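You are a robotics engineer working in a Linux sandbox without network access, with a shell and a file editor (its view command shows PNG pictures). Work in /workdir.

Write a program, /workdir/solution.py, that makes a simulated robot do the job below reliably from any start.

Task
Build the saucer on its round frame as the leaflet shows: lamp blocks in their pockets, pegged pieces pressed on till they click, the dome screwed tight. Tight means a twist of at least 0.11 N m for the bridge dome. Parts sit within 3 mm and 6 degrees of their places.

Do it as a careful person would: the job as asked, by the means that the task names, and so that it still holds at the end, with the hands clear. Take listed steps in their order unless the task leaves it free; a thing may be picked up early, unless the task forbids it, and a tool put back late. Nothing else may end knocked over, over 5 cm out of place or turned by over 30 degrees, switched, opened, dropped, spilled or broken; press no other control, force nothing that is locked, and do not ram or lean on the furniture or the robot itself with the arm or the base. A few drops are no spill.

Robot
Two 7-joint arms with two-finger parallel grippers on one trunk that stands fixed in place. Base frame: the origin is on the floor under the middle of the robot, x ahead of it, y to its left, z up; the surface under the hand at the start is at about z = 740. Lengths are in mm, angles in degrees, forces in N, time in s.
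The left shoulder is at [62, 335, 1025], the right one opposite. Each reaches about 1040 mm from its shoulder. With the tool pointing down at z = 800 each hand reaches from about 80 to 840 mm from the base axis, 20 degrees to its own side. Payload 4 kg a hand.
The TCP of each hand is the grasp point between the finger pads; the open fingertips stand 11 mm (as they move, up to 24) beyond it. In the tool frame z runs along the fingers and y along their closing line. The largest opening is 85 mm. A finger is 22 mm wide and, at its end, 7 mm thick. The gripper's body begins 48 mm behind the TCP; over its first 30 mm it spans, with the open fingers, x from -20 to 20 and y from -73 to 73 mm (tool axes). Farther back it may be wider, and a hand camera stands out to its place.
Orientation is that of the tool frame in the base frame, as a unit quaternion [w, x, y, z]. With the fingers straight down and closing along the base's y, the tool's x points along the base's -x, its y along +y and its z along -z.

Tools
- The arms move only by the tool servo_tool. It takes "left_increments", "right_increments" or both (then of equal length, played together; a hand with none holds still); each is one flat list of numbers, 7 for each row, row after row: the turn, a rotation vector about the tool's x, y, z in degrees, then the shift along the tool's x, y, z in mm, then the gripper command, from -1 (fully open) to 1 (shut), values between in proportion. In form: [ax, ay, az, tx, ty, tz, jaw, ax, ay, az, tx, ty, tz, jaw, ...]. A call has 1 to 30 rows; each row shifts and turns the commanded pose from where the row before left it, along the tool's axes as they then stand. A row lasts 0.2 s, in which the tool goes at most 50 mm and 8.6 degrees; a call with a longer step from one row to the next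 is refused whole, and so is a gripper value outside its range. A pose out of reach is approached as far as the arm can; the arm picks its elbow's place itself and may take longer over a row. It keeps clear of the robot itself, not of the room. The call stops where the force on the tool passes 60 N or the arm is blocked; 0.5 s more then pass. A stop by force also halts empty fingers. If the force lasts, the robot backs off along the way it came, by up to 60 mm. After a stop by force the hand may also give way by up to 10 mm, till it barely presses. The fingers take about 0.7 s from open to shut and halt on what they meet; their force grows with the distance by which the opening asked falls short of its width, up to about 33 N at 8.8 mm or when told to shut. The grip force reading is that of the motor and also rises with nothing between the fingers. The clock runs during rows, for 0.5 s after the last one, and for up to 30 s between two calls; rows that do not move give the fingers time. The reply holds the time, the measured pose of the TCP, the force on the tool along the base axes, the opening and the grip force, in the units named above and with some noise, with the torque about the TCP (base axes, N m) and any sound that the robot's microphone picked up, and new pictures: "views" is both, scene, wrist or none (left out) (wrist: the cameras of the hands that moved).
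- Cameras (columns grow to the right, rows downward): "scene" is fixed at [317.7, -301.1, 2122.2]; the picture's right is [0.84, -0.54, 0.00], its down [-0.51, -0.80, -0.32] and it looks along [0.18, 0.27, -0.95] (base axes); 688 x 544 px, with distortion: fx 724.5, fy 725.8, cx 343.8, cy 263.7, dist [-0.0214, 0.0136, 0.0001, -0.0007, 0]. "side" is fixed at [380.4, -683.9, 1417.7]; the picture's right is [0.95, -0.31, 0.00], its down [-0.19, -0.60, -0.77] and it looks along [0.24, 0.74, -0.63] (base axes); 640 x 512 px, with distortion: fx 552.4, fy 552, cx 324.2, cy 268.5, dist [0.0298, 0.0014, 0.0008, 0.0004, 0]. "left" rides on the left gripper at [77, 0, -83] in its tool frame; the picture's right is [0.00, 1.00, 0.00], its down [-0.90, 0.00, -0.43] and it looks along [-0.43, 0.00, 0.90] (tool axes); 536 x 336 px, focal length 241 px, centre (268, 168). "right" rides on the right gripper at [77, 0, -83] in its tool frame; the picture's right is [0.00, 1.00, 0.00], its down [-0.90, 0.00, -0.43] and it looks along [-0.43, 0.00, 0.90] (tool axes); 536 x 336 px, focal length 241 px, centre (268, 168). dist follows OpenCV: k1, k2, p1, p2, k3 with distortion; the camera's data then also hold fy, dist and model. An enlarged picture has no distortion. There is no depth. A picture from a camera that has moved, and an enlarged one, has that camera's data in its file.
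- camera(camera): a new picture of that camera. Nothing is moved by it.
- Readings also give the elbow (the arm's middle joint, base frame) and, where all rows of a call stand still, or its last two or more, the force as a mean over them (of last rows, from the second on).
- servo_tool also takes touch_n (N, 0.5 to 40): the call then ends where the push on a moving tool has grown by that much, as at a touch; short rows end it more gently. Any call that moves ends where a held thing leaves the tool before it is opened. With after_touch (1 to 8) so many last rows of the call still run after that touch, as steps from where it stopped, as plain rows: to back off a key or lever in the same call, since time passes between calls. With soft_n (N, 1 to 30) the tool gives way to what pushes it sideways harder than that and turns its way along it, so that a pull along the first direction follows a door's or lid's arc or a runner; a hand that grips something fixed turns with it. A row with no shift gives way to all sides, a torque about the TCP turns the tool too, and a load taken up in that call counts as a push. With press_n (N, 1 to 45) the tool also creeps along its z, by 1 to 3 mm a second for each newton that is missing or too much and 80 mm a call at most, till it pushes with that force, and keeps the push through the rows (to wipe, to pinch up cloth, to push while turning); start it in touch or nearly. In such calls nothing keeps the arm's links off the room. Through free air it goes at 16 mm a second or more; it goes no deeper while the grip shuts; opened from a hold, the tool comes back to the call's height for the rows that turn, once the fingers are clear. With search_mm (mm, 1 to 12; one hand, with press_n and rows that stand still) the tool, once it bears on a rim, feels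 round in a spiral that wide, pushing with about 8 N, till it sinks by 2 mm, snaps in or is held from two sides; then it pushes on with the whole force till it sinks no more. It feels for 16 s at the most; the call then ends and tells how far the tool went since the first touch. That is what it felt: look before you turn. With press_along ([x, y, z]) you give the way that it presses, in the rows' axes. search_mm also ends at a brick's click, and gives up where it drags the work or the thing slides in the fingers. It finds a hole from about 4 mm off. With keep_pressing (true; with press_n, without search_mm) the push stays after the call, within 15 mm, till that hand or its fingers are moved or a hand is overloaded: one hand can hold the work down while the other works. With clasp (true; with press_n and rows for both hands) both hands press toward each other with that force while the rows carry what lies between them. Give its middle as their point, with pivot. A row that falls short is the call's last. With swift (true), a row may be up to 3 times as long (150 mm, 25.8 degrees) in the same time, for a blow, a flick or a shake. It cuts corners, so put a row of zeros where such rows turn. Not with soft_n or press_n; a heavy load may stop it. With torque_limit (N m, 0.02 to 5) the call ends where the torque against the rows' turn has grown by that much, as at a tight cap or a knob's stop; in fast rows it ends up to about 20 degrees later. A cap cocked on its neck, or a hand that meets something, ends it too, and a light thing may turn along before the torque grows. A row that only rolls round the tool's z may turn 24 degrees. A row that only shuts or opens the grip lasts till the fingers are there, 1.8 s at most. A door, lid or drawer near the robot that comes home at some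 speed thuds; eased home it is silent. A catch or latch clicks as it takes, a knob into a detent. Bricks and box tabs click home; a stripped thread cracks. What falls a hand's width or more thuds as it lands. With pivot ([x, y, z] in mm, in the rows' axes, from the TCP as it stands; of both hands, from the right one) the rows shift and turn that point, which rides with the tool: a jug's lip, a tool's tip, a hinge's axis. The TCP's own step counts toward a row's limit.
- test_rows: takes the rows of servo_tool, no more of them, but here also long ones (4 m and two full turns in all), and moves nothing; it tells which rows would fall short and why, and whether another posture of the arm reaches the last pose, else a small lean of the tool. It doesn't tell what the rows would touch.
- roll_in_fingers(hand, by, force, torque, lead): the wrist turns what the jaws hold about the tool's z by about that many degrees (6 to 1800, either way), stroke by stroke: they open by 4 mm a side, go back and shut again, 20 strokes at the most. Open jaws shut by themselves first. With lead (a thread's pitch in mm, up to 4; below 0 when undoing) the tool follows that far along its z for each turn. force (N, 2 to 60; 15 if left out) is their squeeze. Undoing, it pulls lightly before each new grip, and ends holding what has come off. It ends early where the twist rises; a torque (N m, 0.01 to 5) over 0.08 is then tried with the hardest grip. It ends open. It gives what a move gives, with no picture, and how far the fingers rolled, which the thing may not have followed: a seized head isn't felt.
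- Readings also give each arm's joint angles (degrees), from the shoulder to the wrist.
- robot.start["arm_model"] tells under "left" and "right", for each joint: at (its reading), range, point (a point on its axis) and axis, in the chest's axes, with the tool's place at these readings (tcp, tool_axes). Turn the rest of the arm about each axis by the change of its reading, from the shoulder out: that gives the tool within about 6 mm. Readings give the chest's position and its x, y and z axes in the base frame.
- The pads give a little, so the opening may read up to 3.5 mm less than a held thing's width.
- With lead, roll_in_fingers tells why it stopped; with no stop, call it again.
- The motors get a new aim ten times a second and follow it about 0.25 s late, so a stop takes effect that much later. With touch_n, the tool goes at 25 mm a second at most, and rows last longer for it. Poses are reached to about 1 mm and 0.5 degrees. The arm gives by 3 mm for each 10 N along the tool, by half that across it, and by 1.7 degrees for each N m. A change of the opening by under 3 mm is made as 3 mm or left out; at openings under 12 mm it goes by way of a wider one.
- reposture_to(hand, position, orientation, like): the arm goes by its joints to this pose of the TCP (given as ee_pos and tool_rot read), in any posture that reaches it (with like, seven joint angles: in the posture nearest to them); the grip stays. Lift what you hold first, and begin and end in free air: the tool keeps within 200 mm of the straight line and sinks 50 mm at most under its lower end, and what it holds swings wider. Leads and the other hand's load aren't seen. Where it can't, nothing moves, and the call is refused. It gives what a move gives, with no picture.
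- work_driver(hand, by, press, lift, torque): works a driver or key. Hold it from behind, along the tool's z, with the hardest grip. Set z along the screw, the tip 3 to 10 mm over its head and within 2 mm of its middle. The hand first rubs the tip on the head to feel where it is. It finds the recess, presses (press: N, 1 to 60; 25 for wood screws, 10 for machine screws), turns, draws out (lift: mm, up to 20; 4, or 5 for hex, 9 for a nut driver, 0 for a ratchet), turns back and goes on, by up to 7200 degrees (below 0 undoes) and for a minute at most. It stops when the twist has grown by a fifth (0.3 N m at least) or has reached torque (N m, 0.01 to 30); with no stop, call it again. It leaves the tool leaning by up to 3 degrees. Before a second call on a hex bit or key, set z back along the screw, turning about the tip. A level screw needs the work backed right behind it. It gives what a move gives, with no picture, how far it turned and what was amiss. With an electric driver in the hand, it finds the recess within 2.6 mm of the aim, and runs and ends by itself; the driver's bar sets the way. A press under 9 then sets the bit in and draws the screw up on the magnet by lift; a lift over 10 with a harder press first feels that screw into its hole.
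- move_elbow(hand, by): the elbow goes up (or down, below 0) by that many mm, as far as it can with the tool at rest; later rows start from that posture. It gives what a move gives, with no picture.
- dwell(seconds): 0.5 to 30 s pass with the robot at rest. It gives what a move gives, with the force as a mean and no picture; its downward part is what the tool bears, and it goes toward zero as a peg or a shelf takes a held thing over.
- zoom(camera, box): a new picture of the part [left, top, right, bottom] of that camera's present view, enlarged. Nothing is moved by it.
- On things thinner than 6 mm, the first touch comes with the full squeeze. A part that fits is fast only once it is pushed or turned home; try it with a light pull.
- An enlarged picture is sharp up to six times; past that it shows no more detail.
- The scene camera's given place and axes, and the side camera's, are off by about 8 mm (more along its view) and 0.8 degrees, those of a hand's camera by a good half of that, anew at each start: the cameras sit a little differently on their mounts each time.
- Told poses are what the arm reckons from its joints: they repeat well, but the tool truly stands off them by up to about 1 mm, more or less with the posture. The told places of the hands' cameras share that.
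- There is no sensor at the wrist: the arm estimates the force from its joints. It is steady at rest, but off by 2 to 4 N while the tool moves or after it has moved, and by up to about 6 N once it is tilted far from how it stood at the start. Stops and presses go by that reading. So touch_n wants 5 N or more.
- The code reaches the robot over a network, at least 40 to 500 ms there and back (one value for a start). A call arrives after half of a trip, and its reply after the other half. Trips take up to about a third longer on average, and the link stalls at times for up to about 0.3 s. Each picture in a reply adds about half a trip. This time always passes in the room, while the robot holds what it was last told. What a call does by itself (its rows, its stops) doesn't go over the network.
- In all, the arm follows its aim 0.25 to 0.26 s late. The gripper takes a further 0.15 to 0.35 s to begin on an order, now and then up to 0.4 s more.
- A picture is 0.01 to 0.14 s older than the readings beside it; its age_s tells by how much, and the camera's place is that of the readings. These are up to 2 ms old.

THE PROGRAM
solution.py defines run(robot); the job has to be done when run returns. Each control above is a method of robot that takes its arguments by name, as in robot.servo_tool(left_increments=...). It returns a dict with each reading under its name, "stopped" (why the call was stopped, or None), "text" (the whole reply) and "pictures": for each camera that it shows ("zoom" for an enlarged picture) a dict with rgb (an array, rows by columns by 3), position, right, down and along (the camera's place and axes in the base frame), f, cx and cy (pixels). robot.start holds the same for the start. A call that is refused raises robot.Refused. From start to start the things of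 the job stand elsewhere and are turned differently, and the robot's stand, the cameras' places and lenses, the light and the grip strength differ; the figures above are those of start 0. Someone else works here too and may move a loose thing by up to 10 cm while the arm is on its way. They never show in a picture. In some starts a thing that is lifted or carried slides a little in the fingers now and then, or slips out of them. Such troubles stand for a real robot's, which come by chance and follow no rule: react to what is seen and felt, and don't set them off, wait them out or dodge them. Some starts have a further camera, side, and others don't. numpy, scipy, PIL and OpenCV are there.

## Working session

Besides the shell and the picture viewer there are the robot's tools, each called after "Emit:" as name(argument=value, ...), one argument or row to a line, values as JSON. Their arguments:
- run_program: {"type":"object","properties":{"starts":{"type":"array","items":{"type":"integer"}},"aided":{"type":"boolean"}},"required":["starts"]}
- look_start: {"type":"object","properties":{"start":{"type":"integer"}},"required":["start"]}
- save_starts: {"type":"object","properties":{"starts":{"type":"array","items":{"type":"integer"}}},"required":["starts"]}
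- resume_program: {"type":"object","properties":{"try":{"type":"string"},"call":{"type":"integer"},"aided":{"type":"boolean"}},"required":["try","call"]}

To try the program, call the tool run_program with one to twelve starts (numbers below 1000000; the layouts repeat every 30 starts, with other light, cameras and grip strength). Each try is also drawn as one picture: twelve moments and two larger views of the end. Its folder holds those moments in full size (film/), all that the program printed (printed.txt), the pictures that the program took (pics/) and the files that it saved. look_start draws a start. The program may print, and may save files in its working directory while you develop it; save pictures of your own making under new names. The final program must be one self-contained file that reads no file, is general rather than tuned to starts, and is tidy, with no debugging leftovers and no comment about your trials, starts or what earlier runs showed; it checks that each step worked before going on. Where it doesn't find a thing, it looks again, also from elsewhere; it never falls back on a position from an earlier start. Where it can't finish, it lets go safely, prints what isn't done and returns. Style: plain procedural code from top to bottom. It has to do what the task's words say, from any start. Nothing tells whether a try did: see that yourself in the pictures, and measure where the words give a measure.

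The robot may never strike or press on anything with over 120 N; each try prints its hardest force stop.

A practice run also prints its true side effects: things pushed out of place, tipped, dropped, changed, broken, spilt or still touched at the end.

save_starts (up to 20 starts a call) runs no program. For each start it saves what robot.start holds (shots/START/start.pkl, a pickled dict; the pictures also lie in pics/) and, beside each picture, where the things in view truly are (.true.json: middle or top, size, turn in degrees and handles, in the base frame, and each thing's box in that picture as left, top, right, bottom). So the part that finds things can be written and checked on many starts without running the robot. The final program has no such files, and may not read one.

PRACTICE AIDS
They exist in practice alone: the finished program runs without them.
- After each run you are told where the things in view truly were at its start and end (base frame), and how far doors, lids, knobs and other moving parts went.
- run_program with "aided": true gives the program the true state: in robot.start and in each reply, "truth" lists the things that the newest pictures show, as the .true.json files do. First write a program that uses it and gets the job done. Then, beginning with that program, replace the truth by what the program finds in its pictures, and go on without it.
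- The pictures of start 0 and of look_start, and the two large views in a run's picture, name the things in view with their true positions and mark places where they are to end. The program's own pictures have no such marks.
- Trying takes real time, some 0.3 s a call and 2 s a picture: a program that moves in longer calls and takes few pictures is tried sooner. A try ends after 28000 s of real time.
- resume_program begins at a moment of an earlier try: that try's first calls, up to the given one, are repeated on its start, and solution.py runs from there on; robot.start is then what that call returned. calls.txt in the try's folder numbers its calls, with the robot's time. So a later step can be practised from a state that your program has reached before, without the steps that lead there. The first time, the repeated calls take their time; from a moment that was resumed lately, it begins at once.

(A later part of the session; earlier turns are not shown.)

```bash
cd /workdir && cat src/70_survey.py
```

```text
# ---------------------------------------------------------------- the table

def mosaic(views, z, hidden=()):
    """The tints of the whole table on a level grid, each from the picture that looks steepest on it.

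    What no picture shows is left blank, and so are hidden things, each given by its points.
    """
    grid = level_grid((200, -720), (1000, 720), 2.0, z)
    values, nearest = np.full(grid.shape, np.nan, np.float32), np.full(grid.shape[:2], np.inf)
    for view in views:
        seen, _, shown = level_view(view, grid, 2.0)
        for points in hidden:
            seen[covered(view, grid, points)] = np.nan
        off = np.where(shown, np.linalg.norm(grid - camera_pose(view)[:3, 3], axis=2), np.inf)
        values[off < nearest] = seen[off < nearest]
        nearest = np.minimum(off, nearest)
    return grid, values


def large_patches(mask, cells):
    labels = ndimage.label(mask)[0]
    return mask & (np.bincount(labels.ravel()) > cells)[labels]


def find_mat(views):
    grid, values = mosaic(views, S["table"] + MAT)
    green = large_patches(ndimage.binary_opening(likeness(values, "mat") > 0.4, iterations=2), 1500)
    if not green.any():
        raise Failed("the mat was not found")
    centre, size, angle = cv2.minAreaRect(grid[green][:, :2].astype(np.float32))
    if abs(wrap(angle, 180)) > 45:
        size, angle = size[::-1], angle + 90
    S["mat"] = {"pose": shift(*centre, S["table"] + MAT) @ yaw(wrap(angle, 180)), "half": np.array(size) / 2 + 1.5}
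    S["solids"].pop("mat", None)


def see_mat(views, thing):
    """Measures the mat's edge next to a thing."""
    if "mat" not in S["solids"]:
        S["solids"]["mat"] = build([block([(*S["mat"]["half"], -MAT), (*S["mat"]["half"], 0)], "mat")], cell=1.2)
    pose, met, _ = fit(S["solids"]["mat"], S["mat"]["pose"], views, (4, 2, 1), (2, 2, 0.3, 0.01, 0.01, 0.02),
                       [(solid_of(thing), thing["pose"])])
    note("mat", met, pose[:3, 3] - S["mat"]["pose"][:3, 3])  # dev
    if met > 0.5:
        S["mat"]["pose"] = pose


def on_mat(points, margin=0.0):
    return (np.abs(apply(inv(S["mat"]["pose"]), points)[..., :2]) < S["mat"]["half"] + margin).all(-1)


def on_frame(points, margin=0.0):
    return np.linalg.norm(points[..., :2] - S["frame"][:2, 3], axis=-1) < 118 + margin


def solid_of(thing):
    return S["solids"][thing["name"]]


def middle(thing):
    return apply(thing["pose"], solid_of(thing)["centre"])


def loose_points(ignored=None):
    return [apply(thing["pose"], solid_of(thing)["points"]) for thing in S["loose"] if thing is not ignored]


def obstacles(ignored=None):
    """Points on all that is known to stand on the table, except for one loose thing."""
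    points = loose_points(ignored) + [S["leaflet"]]
    if "frame" in S:
        points += [apply(S["frame"], S["solids"]["frame"]["points"][::2]),
                   apply(S["mat"]["pose"], block([(*S["mat"]["half"], 0)], "mat")["rings"][0])]
    return np.concatenate(points)


def find_leaflet(views):
    """Finds the foot of the leaflet behind the mat.  Keeps points on its face, which leans back.

    Unless the bare table shows beside an end, it is taken to go on there to its full width.
    """
    grid, values = mosaic(views, S["table"])
    beyond = apply(inv(S["mat"]["pose"]), grid)[..., 0] > S["mat"]["half"][0] + 20
    paper = ndimage.binary_closing(beyond & (likeness(values, "cream") > 0.3), iterations=2)
    paper = large_patches(ndimage.binary_opening(paper), 900)
    columns = np.nonzero(paper.any(0))[0]
    if len(columns) < 40:
        return
    foot = grid[paper.argmax(0)[columns], columns]
    lines = [(foot[i], unit(foot[i + len(foot) // 4] - foot[i])) for i in range(0, 3 * len(foot) // 4, 4)]
    near = max((np.abs(np.cross(foot - at, along)[:, 2]) < 4 for at, along in lines), key=np.sum)
    foot = max(np.split(foot[near], np.nonzero(np.diff(foot[near, 1]) > 50)[0] + 1), key=len)
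    centre = foot.mean(0)
    along = np.linalg.svd(foot - centre)[2][0]
    along *= np.sign(along[1])
    seen, ends = (foot - centre) @ along, []
    for way, end in ((-1, seen.min()), (1, seen.max())):
        beside = np.linalg.norm(grid - (centre + (end + 30 * way) * along + 12 * np.cross(along, UP)), axis=2) < 10
        bare = (likeness(values[beside], "wood") > 0.3).sum() > 60
        ends.append(end + way * (10 if bare else max(LEAFLET - np.ptp(seen), 10)))
    a, b = np.meshgrid(np.arange(*ends, 8), np.arange(0, 300, 8))
    S["leaflet"] = centre + a.reshape(-1, 1) * along + b.reshape(-1, 1) * apply(turn(25 * along), UP)


def parking(hand):
    return placed(yaw(180) @ DOWN, [340, 400 if hand == "left" else -400, S["table"] + 250])


def park(hand):
    travel(hand, parking(hand), S["table"] + 150, opening=85)
    S["busy"].discard(hand)


def other_hand(hand):
    return HANDS[hand == "left"]


def use(hand):
    """Takes the other hand out of the way."""
    if other_hand(hand) in S["busy"]:
        park(other_hand(hand))
    S["busy"].add(hand)


def overview(hand, low):
    """Pictures of a hand's half of the table from high above, or from lower down and other places."""
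    side, views = 1 if hand == "left" else -1, []
    stations = [(680, side * 230, 400, 25.5), (440, side * 230, 400, 25.5), (400, side * 230, 400, 0)]
    if low:
        x, y = S["mat"]["pose"][:2, 3] if "mat" in S else (520, 0)
        stations = [(x + ahead, y + side * out, 290, 25.5) for out in (70, 330) for ahead in (-190, -30, 130)]
    use(hand)
    for x, y, height, lean in stations:
        camera = placed(yaw(180) @ turn([0, lean, 0]) @ DOWN @ MOUNT, [x, y, S["table"] + height])
        travel(hand, camera @ inv(MOUNT), rest=3, opening=85)
        views += [picture(hand, box) for box in ([0, 10, 290, 192], [246, 10, 536, 192])]
    park(hand)
    return views


def calibrate(hand):
    """Finds how a hand's camera sits on its mount, from pictures of the frame taken from several sides."""
    solid, rows, misses = S["solids"]["frame"], [], []
    shoulder = S["arms"][hand]["shoulder"]
    aim = S["frame"][:3, 3] + 35 * unit((shoulder - S["frame"][:3, 3]) * [1, 1, 0])
    for facing, lean, roll, far in ((180, 25.5, 0, 250), (180, -5, 0, 215), (100, 0, 0, 215), (100, 30, 0, 235),
                                    (180, 10, 22, 225), (180, 10, -22, 225), (260, 30, 0, 235), (260, 0, 0, 215)):
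        travel(hand, leaned_into_reach(hand, about(aim, [roll, 0, 0]) @ looking(aim, far, facing, lean), aim), rest=3)
        view = picture_of(hand, [aim], 85)
        pose, met, information = best_fit(solid, around(S["frame"], 9), [view], (7, 5, 3, 2, 1, 0.5), (10, 10, 10, 1, 1, 2))
        keep("calib", view, pose, met)  # dev
        if met < 0.55:
            continue
        camera = camera_pose(view)
        lever = np.radians(np.cross(camera[:3, :3].T, apply(pose, solid["centre"]) - camera[:3, 3]).T)
        J = np.block([[camera[:3, :3], lever, -np.eye(3), np.zeros((3, 3))],
                      [np.zeros((3, 3)), camera[:3, :3], np.zeros((3, 3)), -np.eye(3)]])
        noise = np.linalg.inv(information) + np.diag([0.2, 0.2, 0.2, 0.05, 0.05, 0.05]) ** 2
        weigh = np.linalg.cholesky(np.linalg.inv(noise)).T
        rows.append(weigh @ J)
        misses.append(weigh @ np.r_[apply(S["frame"], solid["centre"]) - apply(pose, solid["centre"]),
                                    rotvec(S["frame"] @ inv(pose))])
    if len(rows) < 4:
        raise Failed("the frame could not be measured")
    prior = np.diag(1 / np.array([5, 5, 5, 0.5, 0.5, 0.5, 20, 20, 3, 0.1, 0.1, 5]))
    step = np.linalg.lstsq(np.concatenate(rows + [prior]), np.concatenate(misses + [np.zeros(12)]), rcond=None)[0]
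    note(hand, len(rows), step, (np.concatenate(rows) @ step - np.concatenate(misses)).std())  # dev
    S["mount"][hand] = S["mount"][hand] @ shift(step[:3]) @ turn(step[3:6])
    S["frame"] = nudged(solid, S["frame"], step[6:])
    park(hand)


def vacant(ignored=None):
    """A test for points of the work area where no known thing lies."""
    things = cKDTree(np.concatenate(loose_points(ignored) + [np.zeros((1, 3))])[:, :2])
    pockets = [apply(S["frame"] @ seat, S["pieces"]["lamp"][0]["rings"][0]) for name, seat in S["done"] if name == "lamp"]
    fixed = cKDTree(np.concatenate(pockets + [S["leaflet"], np.zeros((1, 3))])[:, :2])

    def test(points):
        behind_front = apply(inv(S["mat"]["pose"]), points)[:, 0] > -S["mat"]["half"][0] - APRON
        return (on_mat(points, WALL - 10) & behind_front & (things.query(points[:, :2], distance_upper_bound=5)[0] > 4)
                & (fixed.query(points[:, :2], distance_upper_bound=10)[0] > 9))

    return test


def forget(thing):
    S["loose"] = [other for other in S["loose"] if other is not thing]


def viewpoints(hand, centre, far, facing):
    """Two tool poses from which a point shows from above and from one side, or none if the hand has no room."""
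    poses = []
    for lean in (25.5, -3):
        for roll in (0, 15, -15, 30, -30):
            options = [about(centre, [roll, 0, 0]) @ looking(centre, far, facing + turned, lean)
                       for turned in (0, 60, -60, 100, -100, 180)]
            options = [leaned_into_reach(hand, T, centre) for T in options]
            options = [T for T in options if clearance(T, 85, S["leaflet"]) > 19 and comfortable(hand, T)]
            if options:
                break
        else:
            return []
        sights = [(T @ MOUNT)[:3, 2] for T in poses + options]
        poses.append(max(options, key=lambda T: min(angle_between(sights[0], (T @ MOUNT)[:3, 2]), 22 * len(poses))))
    return poses


def close_views(thing):
    """Two close pictures of a thing, by the nearer hand if it has room."""
    centre, size = middle(thing), solid_of(thing)["size"]
    lying = thing["name"] in ("lamp", "beacon") and 45 < tilt(thing["pose"]) < 135
    facing = 180 + lying * wrap(heading(thing["pose"][:3, 2]), 180)
    spans = {hand: np.linalg.norm(centre - S["arms"][hand]["shoulder"]) - 90 * (hand in S["busy"]) for hand in HANDS}
    views = []
    for hand in sorted(HANDS, key=spans.get):
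        for T in viewpoints(hand, centre, 175 + size / 2, facing):
            use(hand)
            travel(hand, T, S["table"] + 110, rest=3, opening=85)
            views.append(picture_of(hand, [centre], size + 22))
        if views:
            break
    return views


def inspect(thing):
    """Looks at a loose thing closely and brings its pose up to date.  Tells whether it is there."""
    name, solid, centre = thing["name"], solid_of(thing), middle(thing)
    views = close_views(thing)
    hand = views and views[0]["hand"]  # dev
    free = vacant(thing)
    found = search(name, views, lambda points: free(points) & (np.hypot(*(points - centre)[:, :2].T) < 28), 8, 8)
    score, pose = max(found + [refined(name, thing["pose"], views)], key=lambda entry: entry[0])
    keep("inspect", name, views, [(score, pose)] + found)  # dev
    note("inspect", name, hand, score, [round(float(f[0]), 2) for f in found], apply(pose, solid["centre"]), tilt(pose))  # dev
    if score < 0.62:
        return False
    pose = levelled(solid, fit(solid, pose, views, (1, 0.5), (1, 1, 1, 3, 3, 3))[0])
    if name in ROUND:
        pose = pose @ yaw(heading(-pose[2, :3]) if tilt(pose) > 3 else -heading(pose[:3, 0]))
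    thing["pose"] = pose
    if on_mat(centre, solid["size"] + 12) and not on_mat(centre, -solid["size"]):
        see_mat(views, thing)
    return True


def missing(name):
    wanted = [step for step, _ in steps()[len(S["done"]):]].count(name)
    return wanted - sum(thing["name"] == name for thing in S["loose"])


def find_kind(name, views, fallen, doubted):
    """Adds the things of one name to the loose ones, from the table or from the frame.

    What the pictures leave in doubt is looked at closely.  The places where that showed nothing are added to a list.
    """
    free = vacant()
    found = search(name, views, lambda points: free(points) & (on_frame(points) == fallen), 6 + 4 * missing(name), 4)
    keep("found", name, found)  # dev
    most = len(doubted) + 2
    for score, pose in found:
        thing = {"name": name, "pose": pose, "troubles": 0}
        place = middle(thing)
        if not missing(name) or score < 0.4 or len(doubted) == most:
            break
        if vacant()(place[None])[0] and all(np.linalg.norm(place - other) > 20 for other in doubted):
            if (score > 0.7 and name != "lamp" and not fallen) or inspect(thing):
                S["loose"].append(thing)
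                note("found", name, score, middle(thing), tilt(thing["pose"]))  # dev
            else:
                doubted.append(place)


def odd_places(views):
    """The middles of the patches that are neither mat nor table nor a known thing, the largest first."""
    known = loose_points() + [S["leaflet"], apply(S["frame"], S["solids"]["frame"]["points"])]
    grid, values = mosaic(views, S["table"] + MAT, known)
    odd = (likeness(values, "mat") < 0.05) & (likeness(values, "wood") < 0.05) & on_mat(grid, WALL - 25)
    odd &= apply(inv(S["mat"]["pose"]), grid)[..., 0] > -S["mat"]["half"][0] - 30
    labels, count = ndimage.label(ndimage.binary_closing(ndimage.binary_opening(odd, np.ones((3, 3))), iterations=5))
    patches = sorted((grid[labels == label + 1] for label in range(count)), key=len, reverse=True)
    return [patch.mean(0) for patch in patches]


def find_parts(views):
    """Makes the list of loose things anew: by their shapes, then at odd patches, and last on the frame."""
    S["loose"], doubted = [], {name: [] for name in KIT}
    for name in 2 * KIT:
        if missing(name):
            find_kind(name, views, False, doubted[name])
    for place, name in itertools.product(odd_places(views)[:4], KIT):
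        thing = {"name": name, "pose": shift(place - S["solids"][name]["centre"]), "troubles": 0}
        if missing(name) and vacant()(place[None])[0] and inspect(thing):
            S["loose"].append(thing)
            note("found at odd place", name, middle(thing), tilt(thing["pose"]))  # dev
    for name in KIT:
        if missing(name):
            find_kind(name, views, True, doubted[name])


def find_frame(views):
    found = search("frame", views, lambda points: on_mat(points, -20), 3, 3)
    if not found or found[0][0] < 0.35:
        raise Failed("the frame was not found")
    note("frame", found[0][0], found[0][1][:3, 3], heading(found[0][1][:3, 0]))  # dev
    S["frame"] = shift(*found[0][1][:2, 3], S["table"] + MAT) @ yaw(heading(found[0][1][:3, 0]))


def look_over(low=False):
    """Finds the frame and all loose things again."""
    views = overview("left", low) + overview("right", low)
    keep("survey", [dict(v) for v in views])  # dev
    find_frame(views)
    find_parts(views)


def survey(low):
    """The first look at the table, in which the cameras' mounts are measured too."""
    views = overview("left", low) + overview("right", low)
    keep("survey", [dict(v) for v in views])  # dev
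    S["cast"] = {hand: colour_cast([view for view in views if view["hand"] == hand]) for hand in HANDS}
    find_mat(views)
    find_frame(views)
    for hand in HANDS:
        calibrate(hand)
    S["table"] = S["frame"][2, 3] - MAT
    for view in views:
        view.pop("plans", None)
    find_mat(views)
    find_leaflet(views)
    find_parts(views)
```

```bash
cd /workdir && cat src/75_plan.py src/80_handle.py
```

```text
# ---------------------------------------------------------------- planning a grip

def kind(name):
    return name.split()[-1]


def grips_about(axes, width, leans, offsets, depths, cost):
    """Grips in a thing's own frame that close along the y of the given axes.

    The fingers come down their z, tipped by each lean and set off sideways by each offset, and end by
    each depth beyond their origin.  The cost is a function of these three.
    """
    return [{"pose": axes @ turn([0, lean, 0]) @ shift(offset, 0, -depth) @ yaw(flip) @ DOWN @ shift(0, 0, -fingertip(width)),
             "width": width, "cost": cost(lean, offset, depth)}
            for lean in leans for offset in offsets for depth in depths for flip in (0, 180)]


def seating_grips(name):
    """The grips with which a thing can be put in its place."""
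    round_about = range(0, 180, 15)
    places = {  # the lowest place for the fingertips, the closing line, the width, the cost
        "lamp": [((x, 0, 6), 90, 9, abs(x)) for x in (0, -6, 6)],
        "board": [((0, 0, 12), 90, 16, 0)],
        "panel": [(polar(94.1, a, 2), a, 45.8, abs(a) / 2) for a in (0, -7, 7, -14, 14)],
        "hull": [(polar(48.4, a, 16.5), a, 45.2, abs(a) / 3) for a in (0, -12, 12, -24, 24)],
        "wedge": [((86, 0, 26), 90, 26, 0)],
        "tower": [((0, 0, 29.3), a, 54, 0) for a in round_about],
        "dome": [((0, 0, 2.5), a, 32, 0) for a in round_about],
        "beacon": [((0, 0, 3), a, 13.6, 0) for a in round_about]}[kind(name)]
    most = {"dome": 0, "tower": 10, "lamp": 30, "wedge": 25}.get(name, 20)
    grips = []
    for point, closing, width, cost in places:
        for lean in range(-most, most + 1, 5):
            raised = (3 if name in ROUND else 9) * abs(np.sin(np.radians(lean)))
            grips += grips_about(shift(point + raised * UP) @ yaw(closing - 90), width, [lean], [0], [0],
                                 lambda *_: cost + abs(lean))
    return grips


@functools.cache
def holding_grips(name):
    """Further grips, which do for turning a thing over or bringing it nearer."""
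    flat, ends, shallow = turn([90, 0, 0]), yaw(90), (3, 1.5, 0, -1.5)
    places = {  # the middle of what is gripped with its closing line as y, the width, the depths, half the faces there
        "lamp": [(shift(0, 0, 6) @ axes, width, shallow, face)
                 for axes, width, face in ((np.eye(4), 9, (12, 6)), (ends, 24, (4.5, 6)), (flat, 12.4, (12, 4.5)))],
        "beacon": [(shift(0, 0, 6.2) @ yaw(a), 13.6, shallow, (2.5, 6)) for a in range(0, 180, 30)]
        + [(shift(0, 0, 6.2) @ flat, 12.5, shallow, (5, 5))],
        "dome": [(shift(0, 0, 4.6) @ yaw(a), 32, shallow, (3.5, 4.6)) for a in range(0, 180, 30)],
        "tower": [(shift(0, 0, 18) @ yaw(a), 54, (4, -4), None) for a in range(0, 180, 30)],
        "board": [(shift(0, 0, 9) @ yaw(a), 46, (5, 2), None) for a in range(0, 180, 30)],
        "panel": [(yaw(a) @ shift(94.1, 0, 5) @ ends, 45.8, (2, 0, -2), None) for a in (0, -10, 10, -18, 18)]
        + [(shift(59, 0, 7), 74, (5, 3), None)],
        "hull": [(yaw(a) @ shift(48.4, 0, 13) @ ends, 45.2, (4, -2), None) for a in (0, -20, 20, -40, 40)],
        "wedge": [(shift(50, 0, 14), 25, (6, 2, -2), None), (shift(52, 0, 13.8) @ flat, 27.5, (6, 3, 0), None)]}
    grips = []
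    for axes, width, depths, face in places[kind(name)]:
        most = int(max(face) + 9) // 3 * 3 if face else 0
        some = grips_about(axes, width, range(0, 360, 10), range(-most, most + 1, 3), depths, lambda lean, offset, depth:
                           max(12, width - 44) + abs(wrap(lean, 90)) / 2 + abs(offset) + 3 * (depths[0] - depth))
        grips += [grip for grip in some if not face or pad_area(grip, axes, face) > 18]
    return grips


def pad_area(grip, axes, face):
    """How many square millimetres of a face lie under a finger's pad."""
    x, z = np.meshgrid(*(np.arange(0.5 - half, half) for half in face))
    points = apply(inv(grip["pose"]) @ axes, np.stack([x, 0 * x, z], -1))
    return ((np.abs(points[..., 0]) < 11) & (points[..., 2] < fingertip(grip["width"]))).sum()


def clearance(T, opening, points):
    """The least distance of the hand from some points, up to 20."""
    local = apply(inv(T), points)
    local = local[(np.abs(local[:, :2]) < [125, 100]).all(1) & (local[:, 2] < 45)]
    least = 20.0
    for low, high in gripper_boxes(opening):
        outside = np.maximum(np.maximum(low - local, local - high), 0)
        least = min(least, np.sqrt((outside ** 2).sum(1).min(initial=400)))
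    return least


def headroom(T, opening):
    """The height of the hand over the mat or the table, with some to spare for all but the fingertips."""
    boxes = gripper_boxes(opening)
    corners = np.stack([boxes[:, corner, [0, 1, 2]] for corner in np.ndindex(2, 2, 2)], 1).reshape(-1, 3)
    corners = corners @ np.swapaxes(T[..., :3, :3], -1, -2) + T[..., None, :3, 3]
    return (corners[..., 2] - support(corners) - 5 * (np.arange(corners.shape[-2]) >= 16)).min(-1)


def reaches(hand, T):
    return within_reach(hand, T, 6) & within_reach(hand, shift(0, 0, 50) @ T) & (T[..., 2, 2] < -0.4)


def arm_line(hand, q):
    """Points along the middle of an arm, from its foot to its hand."""
    T, points, _ = forward(hand, q)
    corners = np.array([points[1] * [1, 1, 0] + S["table"] * UP, *points[[1, 3, 5]], apply(T, [0, 0, -50])])
    return np.concatenate([np.linspace(a, b, 8) for a, b in zip(corners, corners[1:])])


def comfortable(hand, T):
    """Whether the arm can hold the tool at T with its joints clear of their ends, off the wall and the parked arm."""
    q = posture(hand, T)
    if q is None or joint_room(hand, q) < 6:
        return False
    points = np.concatenate([arm_line(hand, q)[16:], apply(T, [[60, 0, -130]])])
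    return (apply(inv(S["mat"]["pose"]), points)[:, 1].max() < S["mat"]["half"][1] + WALL - 80
            and np.linalg.norm(points[:, None] - S["parked"][other_hand(hand)], axis=2).min() > 175)


def effort(hand, T):
    """A cost for a tool pose.  It is low near the shoulder, upright and with the camera turned away from the robot."""
    far = np.linalg.norm(T[..., :3, 3] - S["arms"][hand]["shoulder"], axis=-1)
    return far / 100 + (T[..., 0, 0] < 0) + np.degrees(np.arccos(np.clip(-T[..., 2, 2], -1, 1))) / 5


def opening_for(thing, grip, points):
    """The opening with which the fingers can come down around a thing, or None."""
    T, width = thing["pose"] @ grip["pose"], grip["width"]
    for spare in (16, 9, 6):
        opening = min(width + spare, 85)
        if min(headroom(T, opening), headroom(T, width)) > 1.2:
            if clearance(grip["pose"], opening, solid_of(thing)["points"]) > 1.5:
                if min(clearance(T, opening, points), clearance(T, width, points)) > spare / 6:
                    return opening
    return None


def pick_options(thing, grips, goals=None):
    """The grips and hands that reach a thing and one of its goals, the cheapest first."""
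    picks, widths = thing["pose"] @ np.array([grip["pose"] for grip in grips]), np.array([grip["width"] for grip in grips])
    clear, options = picks[:, 2, 2] < -0.4, []
    for width in np.unique(widths):
        clear[clear & (widths == width)] = headroom(picks[clear & (widths == width)], width + 6) > 0.8
    for hand in HANDS:
        for number in np.nonzero(clear & reaches(hand, picks))[0]:
            grip, puts = grips[number], [0] if goals is None else put_costs(hand, grips[number], goals)
            options.append((grip["cost"] + effort(hand, picks[number]) + np.min(puts), {**grip, "hand": hand}))
    return [way for cost, way in sorted(options, key=lambda option: option[0]) if cost < np.inf]


def can_pick(thing, way, points):
    T = thing["pose"] @ way["pose"]
    if any(mm < 2.5 and degrees < 8 for mm, degrees in (distance(T, failed) for failed in S["failed grips"])):
        return False
    way["opening"] = opening_for(thing, way, points)
    return way["opening"] is not None and comfortable(way["hand"], T)


def put_costs(hand, grip, goals):
    poses, costs = goals
    puts = poses @ grip["pose"]
    able = reaches(hand, puts)
    able[able] = headroom(puts[able], grip["width"]) > 1.2
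    return np.where(able, costs + effort(hand, puts), np.inf)


def can_put(way, goals, points, margin):
    """Gives a way the cheapest of the goals at which the hand has room to open.  Tells whether there is one."""
    costs = put_costs(way["hand"], way, goals)
    for number in np.argsort(costs)[:min(np.isfinite(costs).sum(), 16)]:
        put = goals[0][number] @ way["pose"]
        if clearance(put, way["width"] + 6, points) > margin and comfortable(way["hand"], put):
            way["goal"] = goals[0][number]
            return True
    return False


def best_way(thing, grips, goals, margin):
    """The cheapest way to take a thing to one of some goals, or None."""
    points = obstacles(thing)
    for way in pick_options(thing, grips, goals):
        if can_pick(thing, way, points) and can_put(way, goals, points, margin):
            return way
    return None


def seat_goals(name, seat):
    """The poses that count as a thing's place, with their costs."""
    spins = range(0, 360, 30) if name in ROUND else (0, 180) if name == "lamp" else (0,)
    return np.array([S["frame"] @ seat @ yaw(spin) for spin in spins]), np.zeros(len(spins))


def free_spots(thing):
    """A few roomy places on the mat that both hands reach well, each with a cost."""
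    size, half = solid_of(thing)["size"], S["mat"]["half"]
    grid = apply(S["mat"]["pose"], level_grid(size + 12 - half, half - size - 12, 10, 0.0).reshape(-1, 3))
    taken = np.concatenate(loose_points(thing) + [apply(S["frame"], S["solids"]["frame"]["points"])])
    room = cKDTree(taken[:, :2]).query(grid[:, :2])[0] - size
    far = np.max([np.hypot(*(grid - S["arms"][hand]["shoulder"])[:, :2].T) for hand in HANDS], 0)
    costs = np.maximum(35 - room, 0) + np.maximum(far - 620, 0) / 5 + np.linalg.norm(grid - middle(thing), axis=1) / 50
    costs += 10 * ~on_mat(grid, -size - 30) + np.where(room < 8, np.inf, 0)
    spots = []
    while len(spots) < 4 and np.isfinite(costs).any():
        spots.append((grid[np.argmin(costs)], costs.min()))
        costs[np.linalg.norm(grid - spots[-1][0], axis=1) < 50] = np.inf
    return spots


def rests(name):
    """The ways to set a thing down, with their costs: first upright, then those that are a step towards it.

    A small thing may be let go at a lean from which it settles by itself.
    """
    if name not in ("lamp", "beacon"):
        leans = (10, -10, 20, -20) if name in ("dome", "board") else (8, -8)
        return [[(np.eye(4), 0)], [(turn(axis * lean), abs(lean)) for axis in np.eye(3)[:2] for lean in leans]]
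    axes = np.eye(3)[:2] if name == "lamp" else np.eye(3)[1:2]
    upright = [(turn(axis * lean), abs(lean) / 2) for axis in axes for lean in (0, -10, 10, -20, 20, -25, 25)]
    sideways = [(turn(axes[0] * side * (90 + lean)), lean / 2) for side in (1, -1) for lean in (0, 10, 20, 30)]
    return [upright, sideways, [(turn([180, 0, 0]), 0)]]


def spot_goals(thing, lies):
    """Poses at which a thing may be set down on the mat, with their costs."""
    solid, poses, costs = solid_of(thing), [], []
    for spot, spot_cost in free_spots(thing):
        for lie, cost in lies:
            pose = lie @ shift(-solid["centre"])
            pose = shift(0, 0, -apply(pose, solid["points"])[:, 2].min()) @ pose
            poses += [shift(spot) @ yaw(spin) @ pose for spin in range(0, 360, 30)]
            costs += [spot_cost + cost] * 12
    return np.reshape(poses, (-1, 4, 4)), np.array(costs)


def meeting_pose(thing, give, take):
    """A pose in the air at which one hand can pass a thing to the other, or None."""
    side = 1 if take["hand"] == "left" else -1
    place = apply(take["goal"], solid_of(thing)["centre"]) * [1, 1, 0] + (S["table"] + 170) * UP
    options = []
    for lean, swing, spin in itertools.product((20, 35, 50, 65, 80), (0, 25, 50), range(0, 360, 20)):
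        pose = yaw(side * swing) @ turn([-side * lean, 0, 0]) @ yaw(spin) @ DOWN @ inv(take["pose"])
        pose = placed(pose @ shift(solid_of(thing)["centre"]), place) @ shift(-solid_of(thing)["centre"])
        giver = pose @ give["pose"]
        if giver[2, 2] < 0.05 and side * giver[1, 2] > 0.3 and giver[0, 2] > -0.1:
            options.append((effort(give["hand"], giver) + effort(take["hand"], pose @ take["pose"]), pose))
    points = obstacles(thing)
    for _, pose in sorted(options, key=lambda option: option[0])[:30]:
        poses = [(way["hand"], pose @ way["pose"] @ shift(0, 0, back)) for way in (give, take) for back in (0, -70)]
        if all(headroom(T, 85) > 20 and clearance(T, 85, points) > 19 and comfortable(hand, T) for hand, T in poses):
            return pose
    return None


def passing_ways(thing):
    """Two ways: one hand lifts a thing that lies the wrong way up, the other takes it over and sets it upright."""
    points, goals = obstacles(thing), spot_goals(thing, rests(thing["name"])[0])
    gives = (way for way in pick_options(thing, holding_grips(thing["name"])) if can_pick(thing, way, points))
    for give in itertools.islice(gives, 25):
        giver = apply(give["pose"], np.concatenate([hand_points(give["width"]), hand_points(give["width"] + 12)]))
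        for grip in sorted(seating_grips(thing["name"]), key=lambda grip: grip["cost"])[:12]:
            take = {**grip, "hand": other_hand(give["hand"]), "opening": grip["width"] + 14}
            if clearance(take["pose"], take["opening"], giver) > 5 and can_put(take, goals, points, 3):
                give["goal"] = meeting_pose(thing, give, take)
                if give["goal"] is not None:
                    return [give, take]
    return None


def detour(thing):
    """The ways that bring a thing which can't go straight to its place into a better lie."""
    name = thing["name"]
    for lies in rests(name):
        way = best_way(thing, seating_grips(name) + holding_grips(name), spot_goals(thing, lies), 3)
        if way:
            return [way]
    ways = passing_ways(thing)
    if not ways:
        raise Failed("no way to grip it was found")
    return ways


# ---------------------------------------------------------------- taking and carrying

def from_picture(view, goal):
    """The pose to aim at so that the tool gets to a goal worked out from the latest picture."""
    return S["aim"][view["hand"]] @ inv(view["tool"]) @ goal


def squeeze(hand, opening):
    S["opening"][hand] = opening
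    send(hand, still(3))


def back_off(hand, opening, far=45):
    squeeze(hand, opening)
    move(hand, [S["aim"][hand] @ shift(0, 0, -far)], step=15, rest=2)


def grasp(thing, way):
    """Closes the fingers on a thing, after a last look from just before it."""
    hand, solid = way["hand"], solid_of(thing)
    before = thing["pose"] @ way["pose"] @ shift(0, 0, -45)
    travel(hand, before, S["table"] + 100, rest=3, opening=way["opening"])
    if distance(tool(hand), before)[0] > 10:
        S["failed grips"].append(thing["pose"] @ way["pose"])
        raise Failed("the hand did not get there")
    view = picture_of(hand, apply(thing["pose"], solid["points"]), 10)
    aloft = thing is S["held"]
    pose, met, _ = fit(solid, thing["pose"], [view], (5, 3, 2, 1, 0.5) if aloft else (3, 2, 1, 0.5),
                       (3, 3, 3, 2, 2, 2) if aloft else (2, 2, 0.7, 0.5, 0.5, 3))
    keep("pregrasp", thing["name"], view, pose)  # dev
    note("pregrasp", hand, way["cost"], way["opening"], 180 - tilt(tool(hand)), met, apply(pose, solid["centre"]) - middle(thing))  # dev
    if met < 0.5:
        raise Failed("it is no longer where it was")
    thing["pose"] = pose
    goal = from_picture(view, pose @ way["pose"])
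    move(hand, [goal @ shift(0, 0, -32)])
    move(hand, [goal], step=10, rest=2, touch_n=7)
    note("down", S["reply"]["stopped"], tool(hand)[:3, 3] - goal[:3, 3], force(hand))  # dev
    blocked = S["reply"]["stopped"] and distance(tool(hand), goal)[0] > 2
    if not blocked:
        squeeze(hand, 0)
    note("gap", gap(hand), way["width"], force(hand))  # dev
    if blocked or abs(gap(hand) - way["width"]) > 3.5:
        back_off(hand, way["opening"])
        S["failed grips"].append(pose @ way["pose"])
        raise Failed("the fingers met something" if blocked else "the fingers missed it")
    forget(thing)
    thing.update(hand=hand, held=inv(way["pose"]), width=gap(hand))
    S["held"] = thing


def check_grip(thing):
    if gap(thing["hand"]) < thing["width"] - 4:
        S["held"] = None
        S["loose"].append(thing)
        raise Failed("it slipped out of the fingers")


def slid(name, pose, axis):
    """A pose, and others to which a thing may have slid from there: an arc along itself, the rest along an axis."""
    slides = (0, -4, 4, -8, 8)
    if kind(name) in ("panel", "hull"):
        return [pose @ yaw(np.degrees(mm / np.hypot(*S["solids"][name]["centre"][:2]))) for mm in slides]
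    spun = [pose @ yaw(angle) for angle in (-7, 7, -14, 14)] if name == "board" else []
    return [shift(mm * axis) @ pose for mm in slides] + spun


def fit_held(name, held, view):
    """Fits a thing that may have slid along the pads, sunk between them or turned about the closing line."""
    T, solid = view["tool"], S["solids"][name]
    pitches = (-8, 8, -16, 16, -24, 24) if solid["size"] < 20 else (-8, 8)
    starts = [T @ shift(0, 0, down) @ about([0, 0, 18], [0, pitch, 0]) @ pose
              for pose in slid(name, held, np.eye(3)[0])
              for down, pitch in [(0, 0), (4, 0)] + [(1.5, pitch) for pitch in pitches]]
    return best_fit(solid, starts, [view], (2.5, 1.5, 1, 0.5), (2, 1, 2, 2, 4, 2), axes=T)[:2]


def see_held(thing, points=(), margin=8):
    """Measures how a thing sits in the fingers.  Gives the picture, which also takes in some other points."""
    hand, solid = thing["hand"], solid_of(thing)
    check_grip(thing)
    points = np.concatenate([apply(tool(hand) @ thing["held"], solid["points"]), np.reshape(points, (-1, 3))])
    view = picture_of(hand, points, margin)
    pose, met = fit_held(thing["name"], thing["held"], view)
    T = view["tool"]  # dev
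    keep("lifted", thing["name"], view, inv(T) @ pose)  # dev
    note("held", gap(hand), met, apply(inv(T) @ pose, solid["centre"]) - apply(thing["held"], solid["centre"]), rotvec(inv(T) @ pose @ inv(thing["held"])))  # dev
    if met < (0.3 if solid["size"] < 15 else 0.5):
        raise Failed("it can't be made out in the fingers")
    thing["held"] = inv(view["tool"]) @ pose
    return view


def take(thing, way):
    thing["back"] = thing["pose"]
    use(way["hand"])
    grasp(thing, way)


def frame_follows(thing, rise):
    """Whether the frame has come up with a thing that has been raised."""
    hand, solid = thing["hand"], S["solids"]["frame"]
    pose = tool(hand) @ thing["held"]
    view = picture_of(hand, apply(pose, solid_of(thing)["points"]), 40)
    starts = [shift(0, 0, share * rise) @ S["frame"] for share in (0, 0.4, 0.8)]
    frame = best_fit(solid, starts, [view], (4, 3, 2, 1), (3, 3, 6, 3, 3, 1), [(solid_of(thing), pose)])[0]
    note("follows", apply(frame @ inv(S["frame"]), middle(thing)) - middle(thing))  # dev
    return apply(frame @ inv(S["frame"]), middle(thing))[2] - middle(thing)[2] > 0.3 * rise


def lift(thing):
    """Raises a gripped thing, and tells whether it came.  One that is fast on the frame is taken down again."""
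    hand, low = thing["hand"], S["aim"][thing["hand"]]
    if on_frame(middle(thing)):
        move(hand, [shift(0, 0, 12) @ low], step=3, rest=3)
        if frame_follows(thing, 12):
            move(hand, [low], step=3, rest=2)
            return False
    move(hand, [shift(0, 0, 30) @ low], step=15, rest=2)
    see_held(thing)
    return True


def carry(thing, goal):
    """Takes a held thing to a pose, passing over what lies between."""
    hand, load = thing["hand"], apply(thing["held"], solid_of(thing)["points"][::3])
    T = goal @ inv(thing["held"])
    hang = max(-apply(placed(A, 0), load)[:, 2].min() for A in (S["aim"][hand], T))
    travel(hand, T, S["table"] + MAT + 30 + hang, load, step=30, rest=3)
    check_grip(thing)


def unload(hand):
    """Takes back the push that the arm has stored up."""
    for _ in range(4):
        push = force(hand) * (np.abs(force(hand)) > 5)
        if not push.any():
            break
        send(hand, [np.r_[0, 0, 0, push * [0.1, 0.1, 0.15] @ tool(hand)[:3, :3]]] * 2 + still(1))
    S["aim"][hand] = tool(hand)


def release(thing):
    """Opens the fingers a little and draws them back.  The thing counts as loose where it then lies."""
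    hand = thing["hand"]
    thing["pose"] = tool(hand) @ thing["held"]
    S["held"] = None
    S["loose"].append(thing)
    back_off(hand, max(gap(hand), thing["width"] + 7))


def lower(thing, goal):
    """Lowers a held thing till it touches, and lets it go."""
    hand = thing["hand"]
    T = goal @ inv(thing["held"])
    T = shift(0, 0, max(1 - headroom(T, gap(hand)), -0.5)) @ T
    move(hand, [S["aim"][hand] @ inv(tool(hand)) @ T], step=3, rest=2, touch_n=6)
    note("lowered", S["reply"]["stopped"], tool(hand)[:3, 3] - T[:3, 3], force(hand), 180 - tilt(T), tilt(goal))  # dev
    release(thing)


def pass_over(thing, give, take):
    """Holds a thing out to the other hand, which takes it."""
    carry(thing, give["goal"])
    thing["pose"] = see_held(thing)["tool"] @ thing["held"]
    S["busy"].add(take["hand"])
    travel(take["hand"], thing["pose"] @ take["pose"] @ shift(0, 0, -90), S["table"] + 200, opening=take["opening"])
    try:
        grasp(thing, take)
    except Failed:
        back_off(take["hand"], take["opening"])
        park(take["hand"])
        raise
    back_off(give["hand"], give["width"] + 12, far=80)
    park(give["hand"])
    see_held(thing)


def rearrange(thing):
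    """Sets a thing down anew, so that it can be gripped for its place."""
    ways = detour(thing)
    note("detour", [(w["hand"], w["width"], round(w["cost"], 1), w["goal"][:3, 3].round().tolist(), round(tilt(w["goal"]))) for w in ways])  # dev
    take(thing, ways[0])
    if not lift(thing):
        release(thing)
        raise Failed("it is stuck")
    if len(ways) > 1:
        pass_over(thing, *ways)
    thing["back"] = ways[-1]["goal"]
    carry(thing, shift(0, 0, 15) @ thing["back"])
    see_held(thing)
    lower(thing, thing["back"])


def let_go():
    """After a trouble: what is still in the hand is set down on a free spot, or else where it came from."""
    thing = S["held"]
    if thing and attempt(check_grip, thing):
        way = {"hand": thing["hand"], "pose": inv(thing["held"]), "width": thing["width"], "goal": thing["back"]}
        for lies in rests(thing["name"]):
            if can_put(way, spot_goals(thing, lies), obstacles(), 3):
                break
        attempt(carry, thing, shift(0, 0, 15) @ way["goal"])
        if S["held"]:
            attempt(lower, thing, way["goal"])
```

```bash
cd /workdir && cat src/85_build.py dev/hooks.py dev/only.py dev/sum.sh dev/ed.py
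```

```text
# ---------------------------------------------------------------- putting things in their places

# how high over its place a thing is lined up
RISE = {"lamp": 8, "board": 49, "panel": 10, "hull": 18, "wedge": 32, "tower": 49, "dome": 12, "beacon": 12}
PEGGED = ("board", "panel", "hull", "wedge", "beacon")
TWIST = 0.22  # N m, twice what counts as tight, since the arm only estimates it


def nearest_seat(name, seat, pose):
    """A thing's place, turned to suit its pose as far as its shape leaves that free."""
    spin = heading((inv(S["frame"] @ seat) @ pose)[:3, 0])
    return S["frame"] @ seat @ yaw(spin if name in ROUND else 180 * (abs(spin) > 90 and name == "lamp"))


def off_seat(name, seat, pose):
    """How far a thing's middle lies beside its place and above it, and by how much it is turned."""
    target, centre = nearest_seat(name, seat, pose), S["solids"][name]["centre"]
    miss = apply(pose, centre) - apply(target, centre)
    return np.hypot(*miss[:2]), miss[2], distance(pose, target)[1]


def see_frame(view, thing, pose):
    """Brings the frame's pose up to date from a picture in which a thing hides a part of it."""
    solid, hiding = S["solids"]["frame"], [(solid_of(thing), pose)]
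    frame, met, _ = fit(solid, S["frame"], [view], (3, 2, 1, 0.5), (2, 2, 0.7, 0.1, 0.1, 0.5), hiding)
    if met < 0.7:
        frame, met, _ = best_fit(solid, around(frame, 6), [view], (5, 3, 2, 1, 0.5), (5, 5, 0.7, 0.1, 0.1, 3), hiding)
    keep("align", thing["name"], view, pose, frame)  # dev
    note("frame", met, frame[:3, 3] - S["frame"][:3, 3], heading(frame[:3, 0]))  # dev
    if met < 0.6:
        S["doubt"] = True
        raise Failed("the frame is no longer where it was")
    S["frame"] = shift(frame[:3, 3]) @ yaw(heading(frame[:3, 0]))


def align(thing, seat):
    """Lines a held thing up over its place, seeing both in one picture.  Gives the pose to aim at for the place."""
    name, hand, solid = thing["name"], thing["hand"], solid_of(thing)
    rise = RISE[kind(name)]
    for _ in range(4):
        view = see_held(thing, apply(S["frame"] @ seat, solid["points"]), 35 if solid["size"] < 30 else 15)
        pose = view["tool"] @ thing["held"]
        see_frame(view, thing, pose)
        T = nearest_seat(name, seat, pose) @ inv(thing["held"])
        if clearance(T, gap(hand), obstacles()) < 0.2 or not within_reach(hand, T):
            raise Failed("it has slid too far in the fingers")
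        beside, above, turned = off_seat(name, seat, pose)
        note("align", beside, above, turned)  # dev
        goal = from_picture(view, T)
        if beside < 1 and abs(above - rise) < 2 and turned < 1.5:
            break
        move(hand, [shift(0, 0, rise) @ goal], step=8, rest=3)
    return goal


def press(hand, newtons):
    """Pushes down, feeling round for the hole."""
    send(hand, still(5), press_n=newtons, search_mm=2, press_along=(-tool(hand)[2, :3]).tolist())
    note("press", [l for l in S["reply"]["text"].splitlines() if "went" in l or "heard" in l], force(hand), gap(hand), S["reply"]["time"])  # dev
    unload(hand)


def clicked():
    return any("snap" in sound or "click" in sound for sound in S["heard"])


def roll(hand, degrees):
    """Turns the dome in the fingers until something stops it.  Tells what did."""
    for _ in range(4):
        reply = call("roll_in_fingers", hand=hand, by=degrees, force=20, torque=TWIST, lead=float(np.sign(degrees)))
        S["aim"][hand], S["opening"][hand] = tool(hand), gap(hand)
        note("roll", [l for l in reply["text"].splitlines() if not l.startswith(("left", "right", "chest"))], tool(hand)[:3, 3], gap(hand))  # dev
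        if reply["stopped"]:
            return reply["stopped"]
    return ""


def screw(thing):
    """Screws the dome down.  The fingers end open."""
    S["fast"] = "twist" in roll(thing["hand"], 1800)
    if not S["fast"]:
        release(thing)
        raise Failed("it did not get tight")


def unscrew(thing):
    roll(thing["hand"], -1800)
    squeeze(thing["hand"], 0)
    S["fast"] = False


def insert(thing, seat):
    """Lowers a held thing into its place.  A pegged one is pressed till it clicks, the dome is screwed on."""
    name, hand = thing["name"], thing["hand"]
    for _ in range(3):
        goal = align(thing, seat)
        low = shift(tool(hand)[:3, 3] - S["aim"][hand][:3, 3]) @ goal
        S["heard"].clear()
        move(hand, [shift(0, 0, -1.5) @ goal], step=2, rest=2, touch_n=6)
        note("touch", S["reply"]["stopped"] is not None, tool(hand)[:3, 3] - low[:3, 3], force(hand), S["heard"], S["reply"]["time"])  # dev
        check_grip(thing)
        above, pegged = tool(hand)[2, 3] - low[2, 3], kind(name) in PEGGED
        if not clicked() if pegged else above > (6.5 if name == "dome" else 2.5):
            press(hand, 28 if pegged else 10)
        note("end", tool(hand)[:3, 3] - low[:3, 3])  # dev
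        miss = distance(tool(hand), low)[0]
        if name == "dome" and miss < 7:
            return screw(thing)
        S["fast"] = pegged and clicked()
        if S["fast"] or not pegged and miss < 2.5:
            return
        thing["pose"] = tool(hand) @ thing["held"]
        if not lift(thing):
            return drive_home(thing)
        move(hand, [shift(0, 0, RISE[kind(name)]) @ goal], step=8, rest=3)
    raise Failed("it would not go home")


def drive_home(thing):
    """Finishes a gripped thing that already holds on the frame."""
    if thing["name"] == "dome":
        return screw(thing)
    send(thing["hand"], still(12), press_n=30, press_along=(-tool(thing["hand"])[2, :3]).tolist())
    unload(thing["hand"])
    S["fast"] = True


def sits(name, seat, pose):
    beside, above, turned = off_seat(name, seat, pose)
    note("sits", beside, above, turned)  # dev
    return beside < 2 and abs(above) < 2.2 and turned < 4


def check_seat(thing, seat):
    """Looks whether a thing that has been let go sits in its place."""
    name, hand, solid = thing["name"], thing["hand"], solid_of(thing)
    squeeze(hand, 85)
    target = nearest_seat(name, seat, thing["pose"])
    view = picture_of(hand, apply(target, solid["points"]), 35 if solid["size"] < 30 else 20)
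    starts = slid(name, target, target[:3, 0]) + [thing["pose"], shift(0, 0, 5) @ target]
    pose, met, _ = best_fit(solid, starts, [view], (3, 2, 1, 0.5), (3, 3, 3, 5, 5, 5), [(S["solids"]["frame"], S["frame"])])
    see_frame(view, thing, pose)
    note("placed", met)  # dev
    if met < 0.6 or not sits(name, seat, pose):
        raise Failed("it does not sit right")


def locate(name):
    """The loose thing of a name that is best to begin with, freshly looked at."""
    for again in range(3):
        if again or S["doubt"]:
            look_over(low=again > 1)
            S["doubt"] = False
        things = [thing for thing in S["loose"] if thing["name"] == name]
        if things:
            thing = min(things, key=lambda thing: 100 * thing["troubles"] + tilt(thing["pose"]) + 200 * ~on_frame(middle(thing)))
            if inspect(thing):
                return thing
    raise Failed("it was not found")


def advance(thing, seat):
    """Brings a thing into its place, or at least into a better lie.  Tells whether it is in place."""
    name = thing["name"]
    if sits(name, seat, thing["pose"]) and (S["fast"] or name in ("lamp", "tower")):
        return True
    way = best_way(thing, seating_grips(name), seat_goals(name, seat), 0.7)
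    if not way:
        rearrange(thing)
        return False
    take(thing, way)
    if S["fast"] and name == "dome":
        unscrew(thing)
    if lift(thing):
        S["fast"] = False
        carry(thing, shift(0, 0, RISE[kind(name)] + 12) @ way["goal"])
        insert(thing, seat)
    else:
        drive_home(thing)
    release(thing)
    check_seat(thing, seat)
    return True


def install(name, seat):
    """One step of the leaflet.  Tells whether it was done."""
    S.update({"fast": False, "failed grips": []})
    chances = 16
    while chances > 0:
        thing = None
        chances -= 1
        try:
            thing = locate(name)
            if advance(thing, seat):
                forget(thing)
                S["done"].append((name, seat))
                S["pieces"]["frame"] += moved(seat, *S["pieces"][name])
                S["solids"]["frame"] = build(S["pieces"]["frame"])
                return True
        except Failed as trouble:
            print(f"{name}: {trouble}")
            let_go()
            if thing:
                thing["troubles"] += 1
                S["doubt"] |= thing["troubles"] % 3 == 0
            else:
                chances -= 4
    return False


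def begin(robot):
    S.clear()
    S.update(robot=robot, reply=dict(robot.start), table=740.0, leaflet=np.zeros((0, 3)), loose=[], done=[], heard=[],
             held=None, doubt=False, busy=set(HANDS), opening=dict.fromkeys(HANDS, 85), mount=dict.fromkeys(HANDS, MOUNT))
    S["aim"] = {hand: tool(hand) for hand in HANDS}
    read_arms(robot.start)
    S["parked"] = {hand: arm_line(hand, posture(hand, parking(hand))) for hand in HANDS}
    make_solids()


def run(robot):
    begin(robot)
    if attempt(survey, False) or attempt(survey, True):
        for name, seat in steps():
            checkpoint(name)  # dev
            if not install(name, seat):
                break
    for hand in sorted(S["busy"]):
        attempt(park, hand)
    left = [name for name, _ in steps()[len(S["done"]):]]
    print("Not done: " + ", ".join(left) if left else "The saucer is built.")

import pickle, time, os
DEBUG = []; CALLS = [0]; T0 = time.process_time()
def strip(x):
    if isinstance(x, dict): return {k: strip(v) for k, v in x.items() if k not in ("levels", "plans", "cast") or "rgb" not in x}
    if isinstance(x, (list, tuple)): return type(x)(strip(v) for v in x)
    return x
def state(): return strip({k: v for k, v in S.items() if k not in ("robot", "solids", "pieces", "reply")})
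def keep(*a):
    with open('debug.pkl', 'ab') as f: pickle.dump(strip(a) + ({'done': len(S['done']), 'mount': S['mount']},), f)
def note(*a):
    print("   ", *[np.round(x, 2).tolist() if isinstance(x, (np.ndarray, float)) else x for x in a], flush=True, quiet=True)
import builtins
def print(*a, quiet=False, **k):
    if not quiet or 'NOTES' in globals(): builtins.print(*a, **k)
    if 'NOTES' not in globals():
        with open('notes.txt', 'a') as f: builtins.print(*a, file=f)
def log(name, arguments, reply):
    for l in reply["text"].splitlines():
        if l.startswith('heard') and 'snap' not in l: note('!!', name, l)
    if name in ('reposture_to',): note(name, arguments.get('hand'))
    if 'left_elbow' in reply:
        with open('elbows.txt', 'a') as f: builtins.print(reply['time'], name, reply['left_elbow'], reply['right_elbow'], reply['left_joint angles'], reply['right_joint angles'], file=f)
    if reply['stopped'] and not ('touch_n' in arguments or 'press_n' in arguments): note('!! stopped', name, reply['stopped'])
def checkpoint(name):
    print(len(S['done']), name, 't', S['reply']['time'], 'cpu', round(time.process_time() - T0), flush=True, quiet=True)
    pickle.dump({**state(), 'time': S['reply']['time']}, open('cp%02d.pkl' % len(S['done']), 'wb'))
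    pickle.dump(state(), open('state.pkl', 'wb'))
def restore(path):
    S.update(pickle.load(open(path, 'rb'))); make_solids()
    for name, seat in S['done']: S['pieces']['frame'] += moved(seat, *S['pieces'][name])
    S['solids']['frame'] = build(S['pieces']['frame'])

all_steps=steps
def steps():
    a=all_steps(); first=[x for n in FIRST for x in a if x[0]==n]
    return first+[x for x in a if x[0] not in FIRST]
def run(robot):
    begin(robot); survey(False)
    for name, seat in steps():
        if name not in FIRST: break
        checkpoint(name)
        if not install(name, seat): break
    for hand in HANDS: park(hand)
    builtins.print("done", [name for name, _ in S["done"]])
#!/bin/bash
# summary of runs: troubles, detours and the last line
for r in /workdir/runs/$1*; do echo "== $(basename $r) $(grep -E '^[0-9]+ .* t ' $r/notes.txt | tail -1)"; grep -nE '^[a-zA-Z]|!!|detour|Traceback' $r/notes.txt | grep -v 'rose to the torque' | cut -c1-${2:-170} | head -${3:-30}; done
import os; os.chdir('/workdir')
def sub(f,a,b):
    s=open(f).read(); assert s.count(a)==1,(f,s.count(a),a); open(f,'w').write(s.replace(a,b))
def func(f,name,new):
    import re
    s=open(f).read(); a=s.index('def %s('%name); m=re.search(r'\n\n\n(?=\S)',s[a:]); b=a+m.start()+1 if m else len(s)
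    open(f,'w').write(s[:a]+new.strip('\n')+'\n'+s[b:]) if new.strip() else open(f,'w').write(s[:a]+s[b+2:])
```

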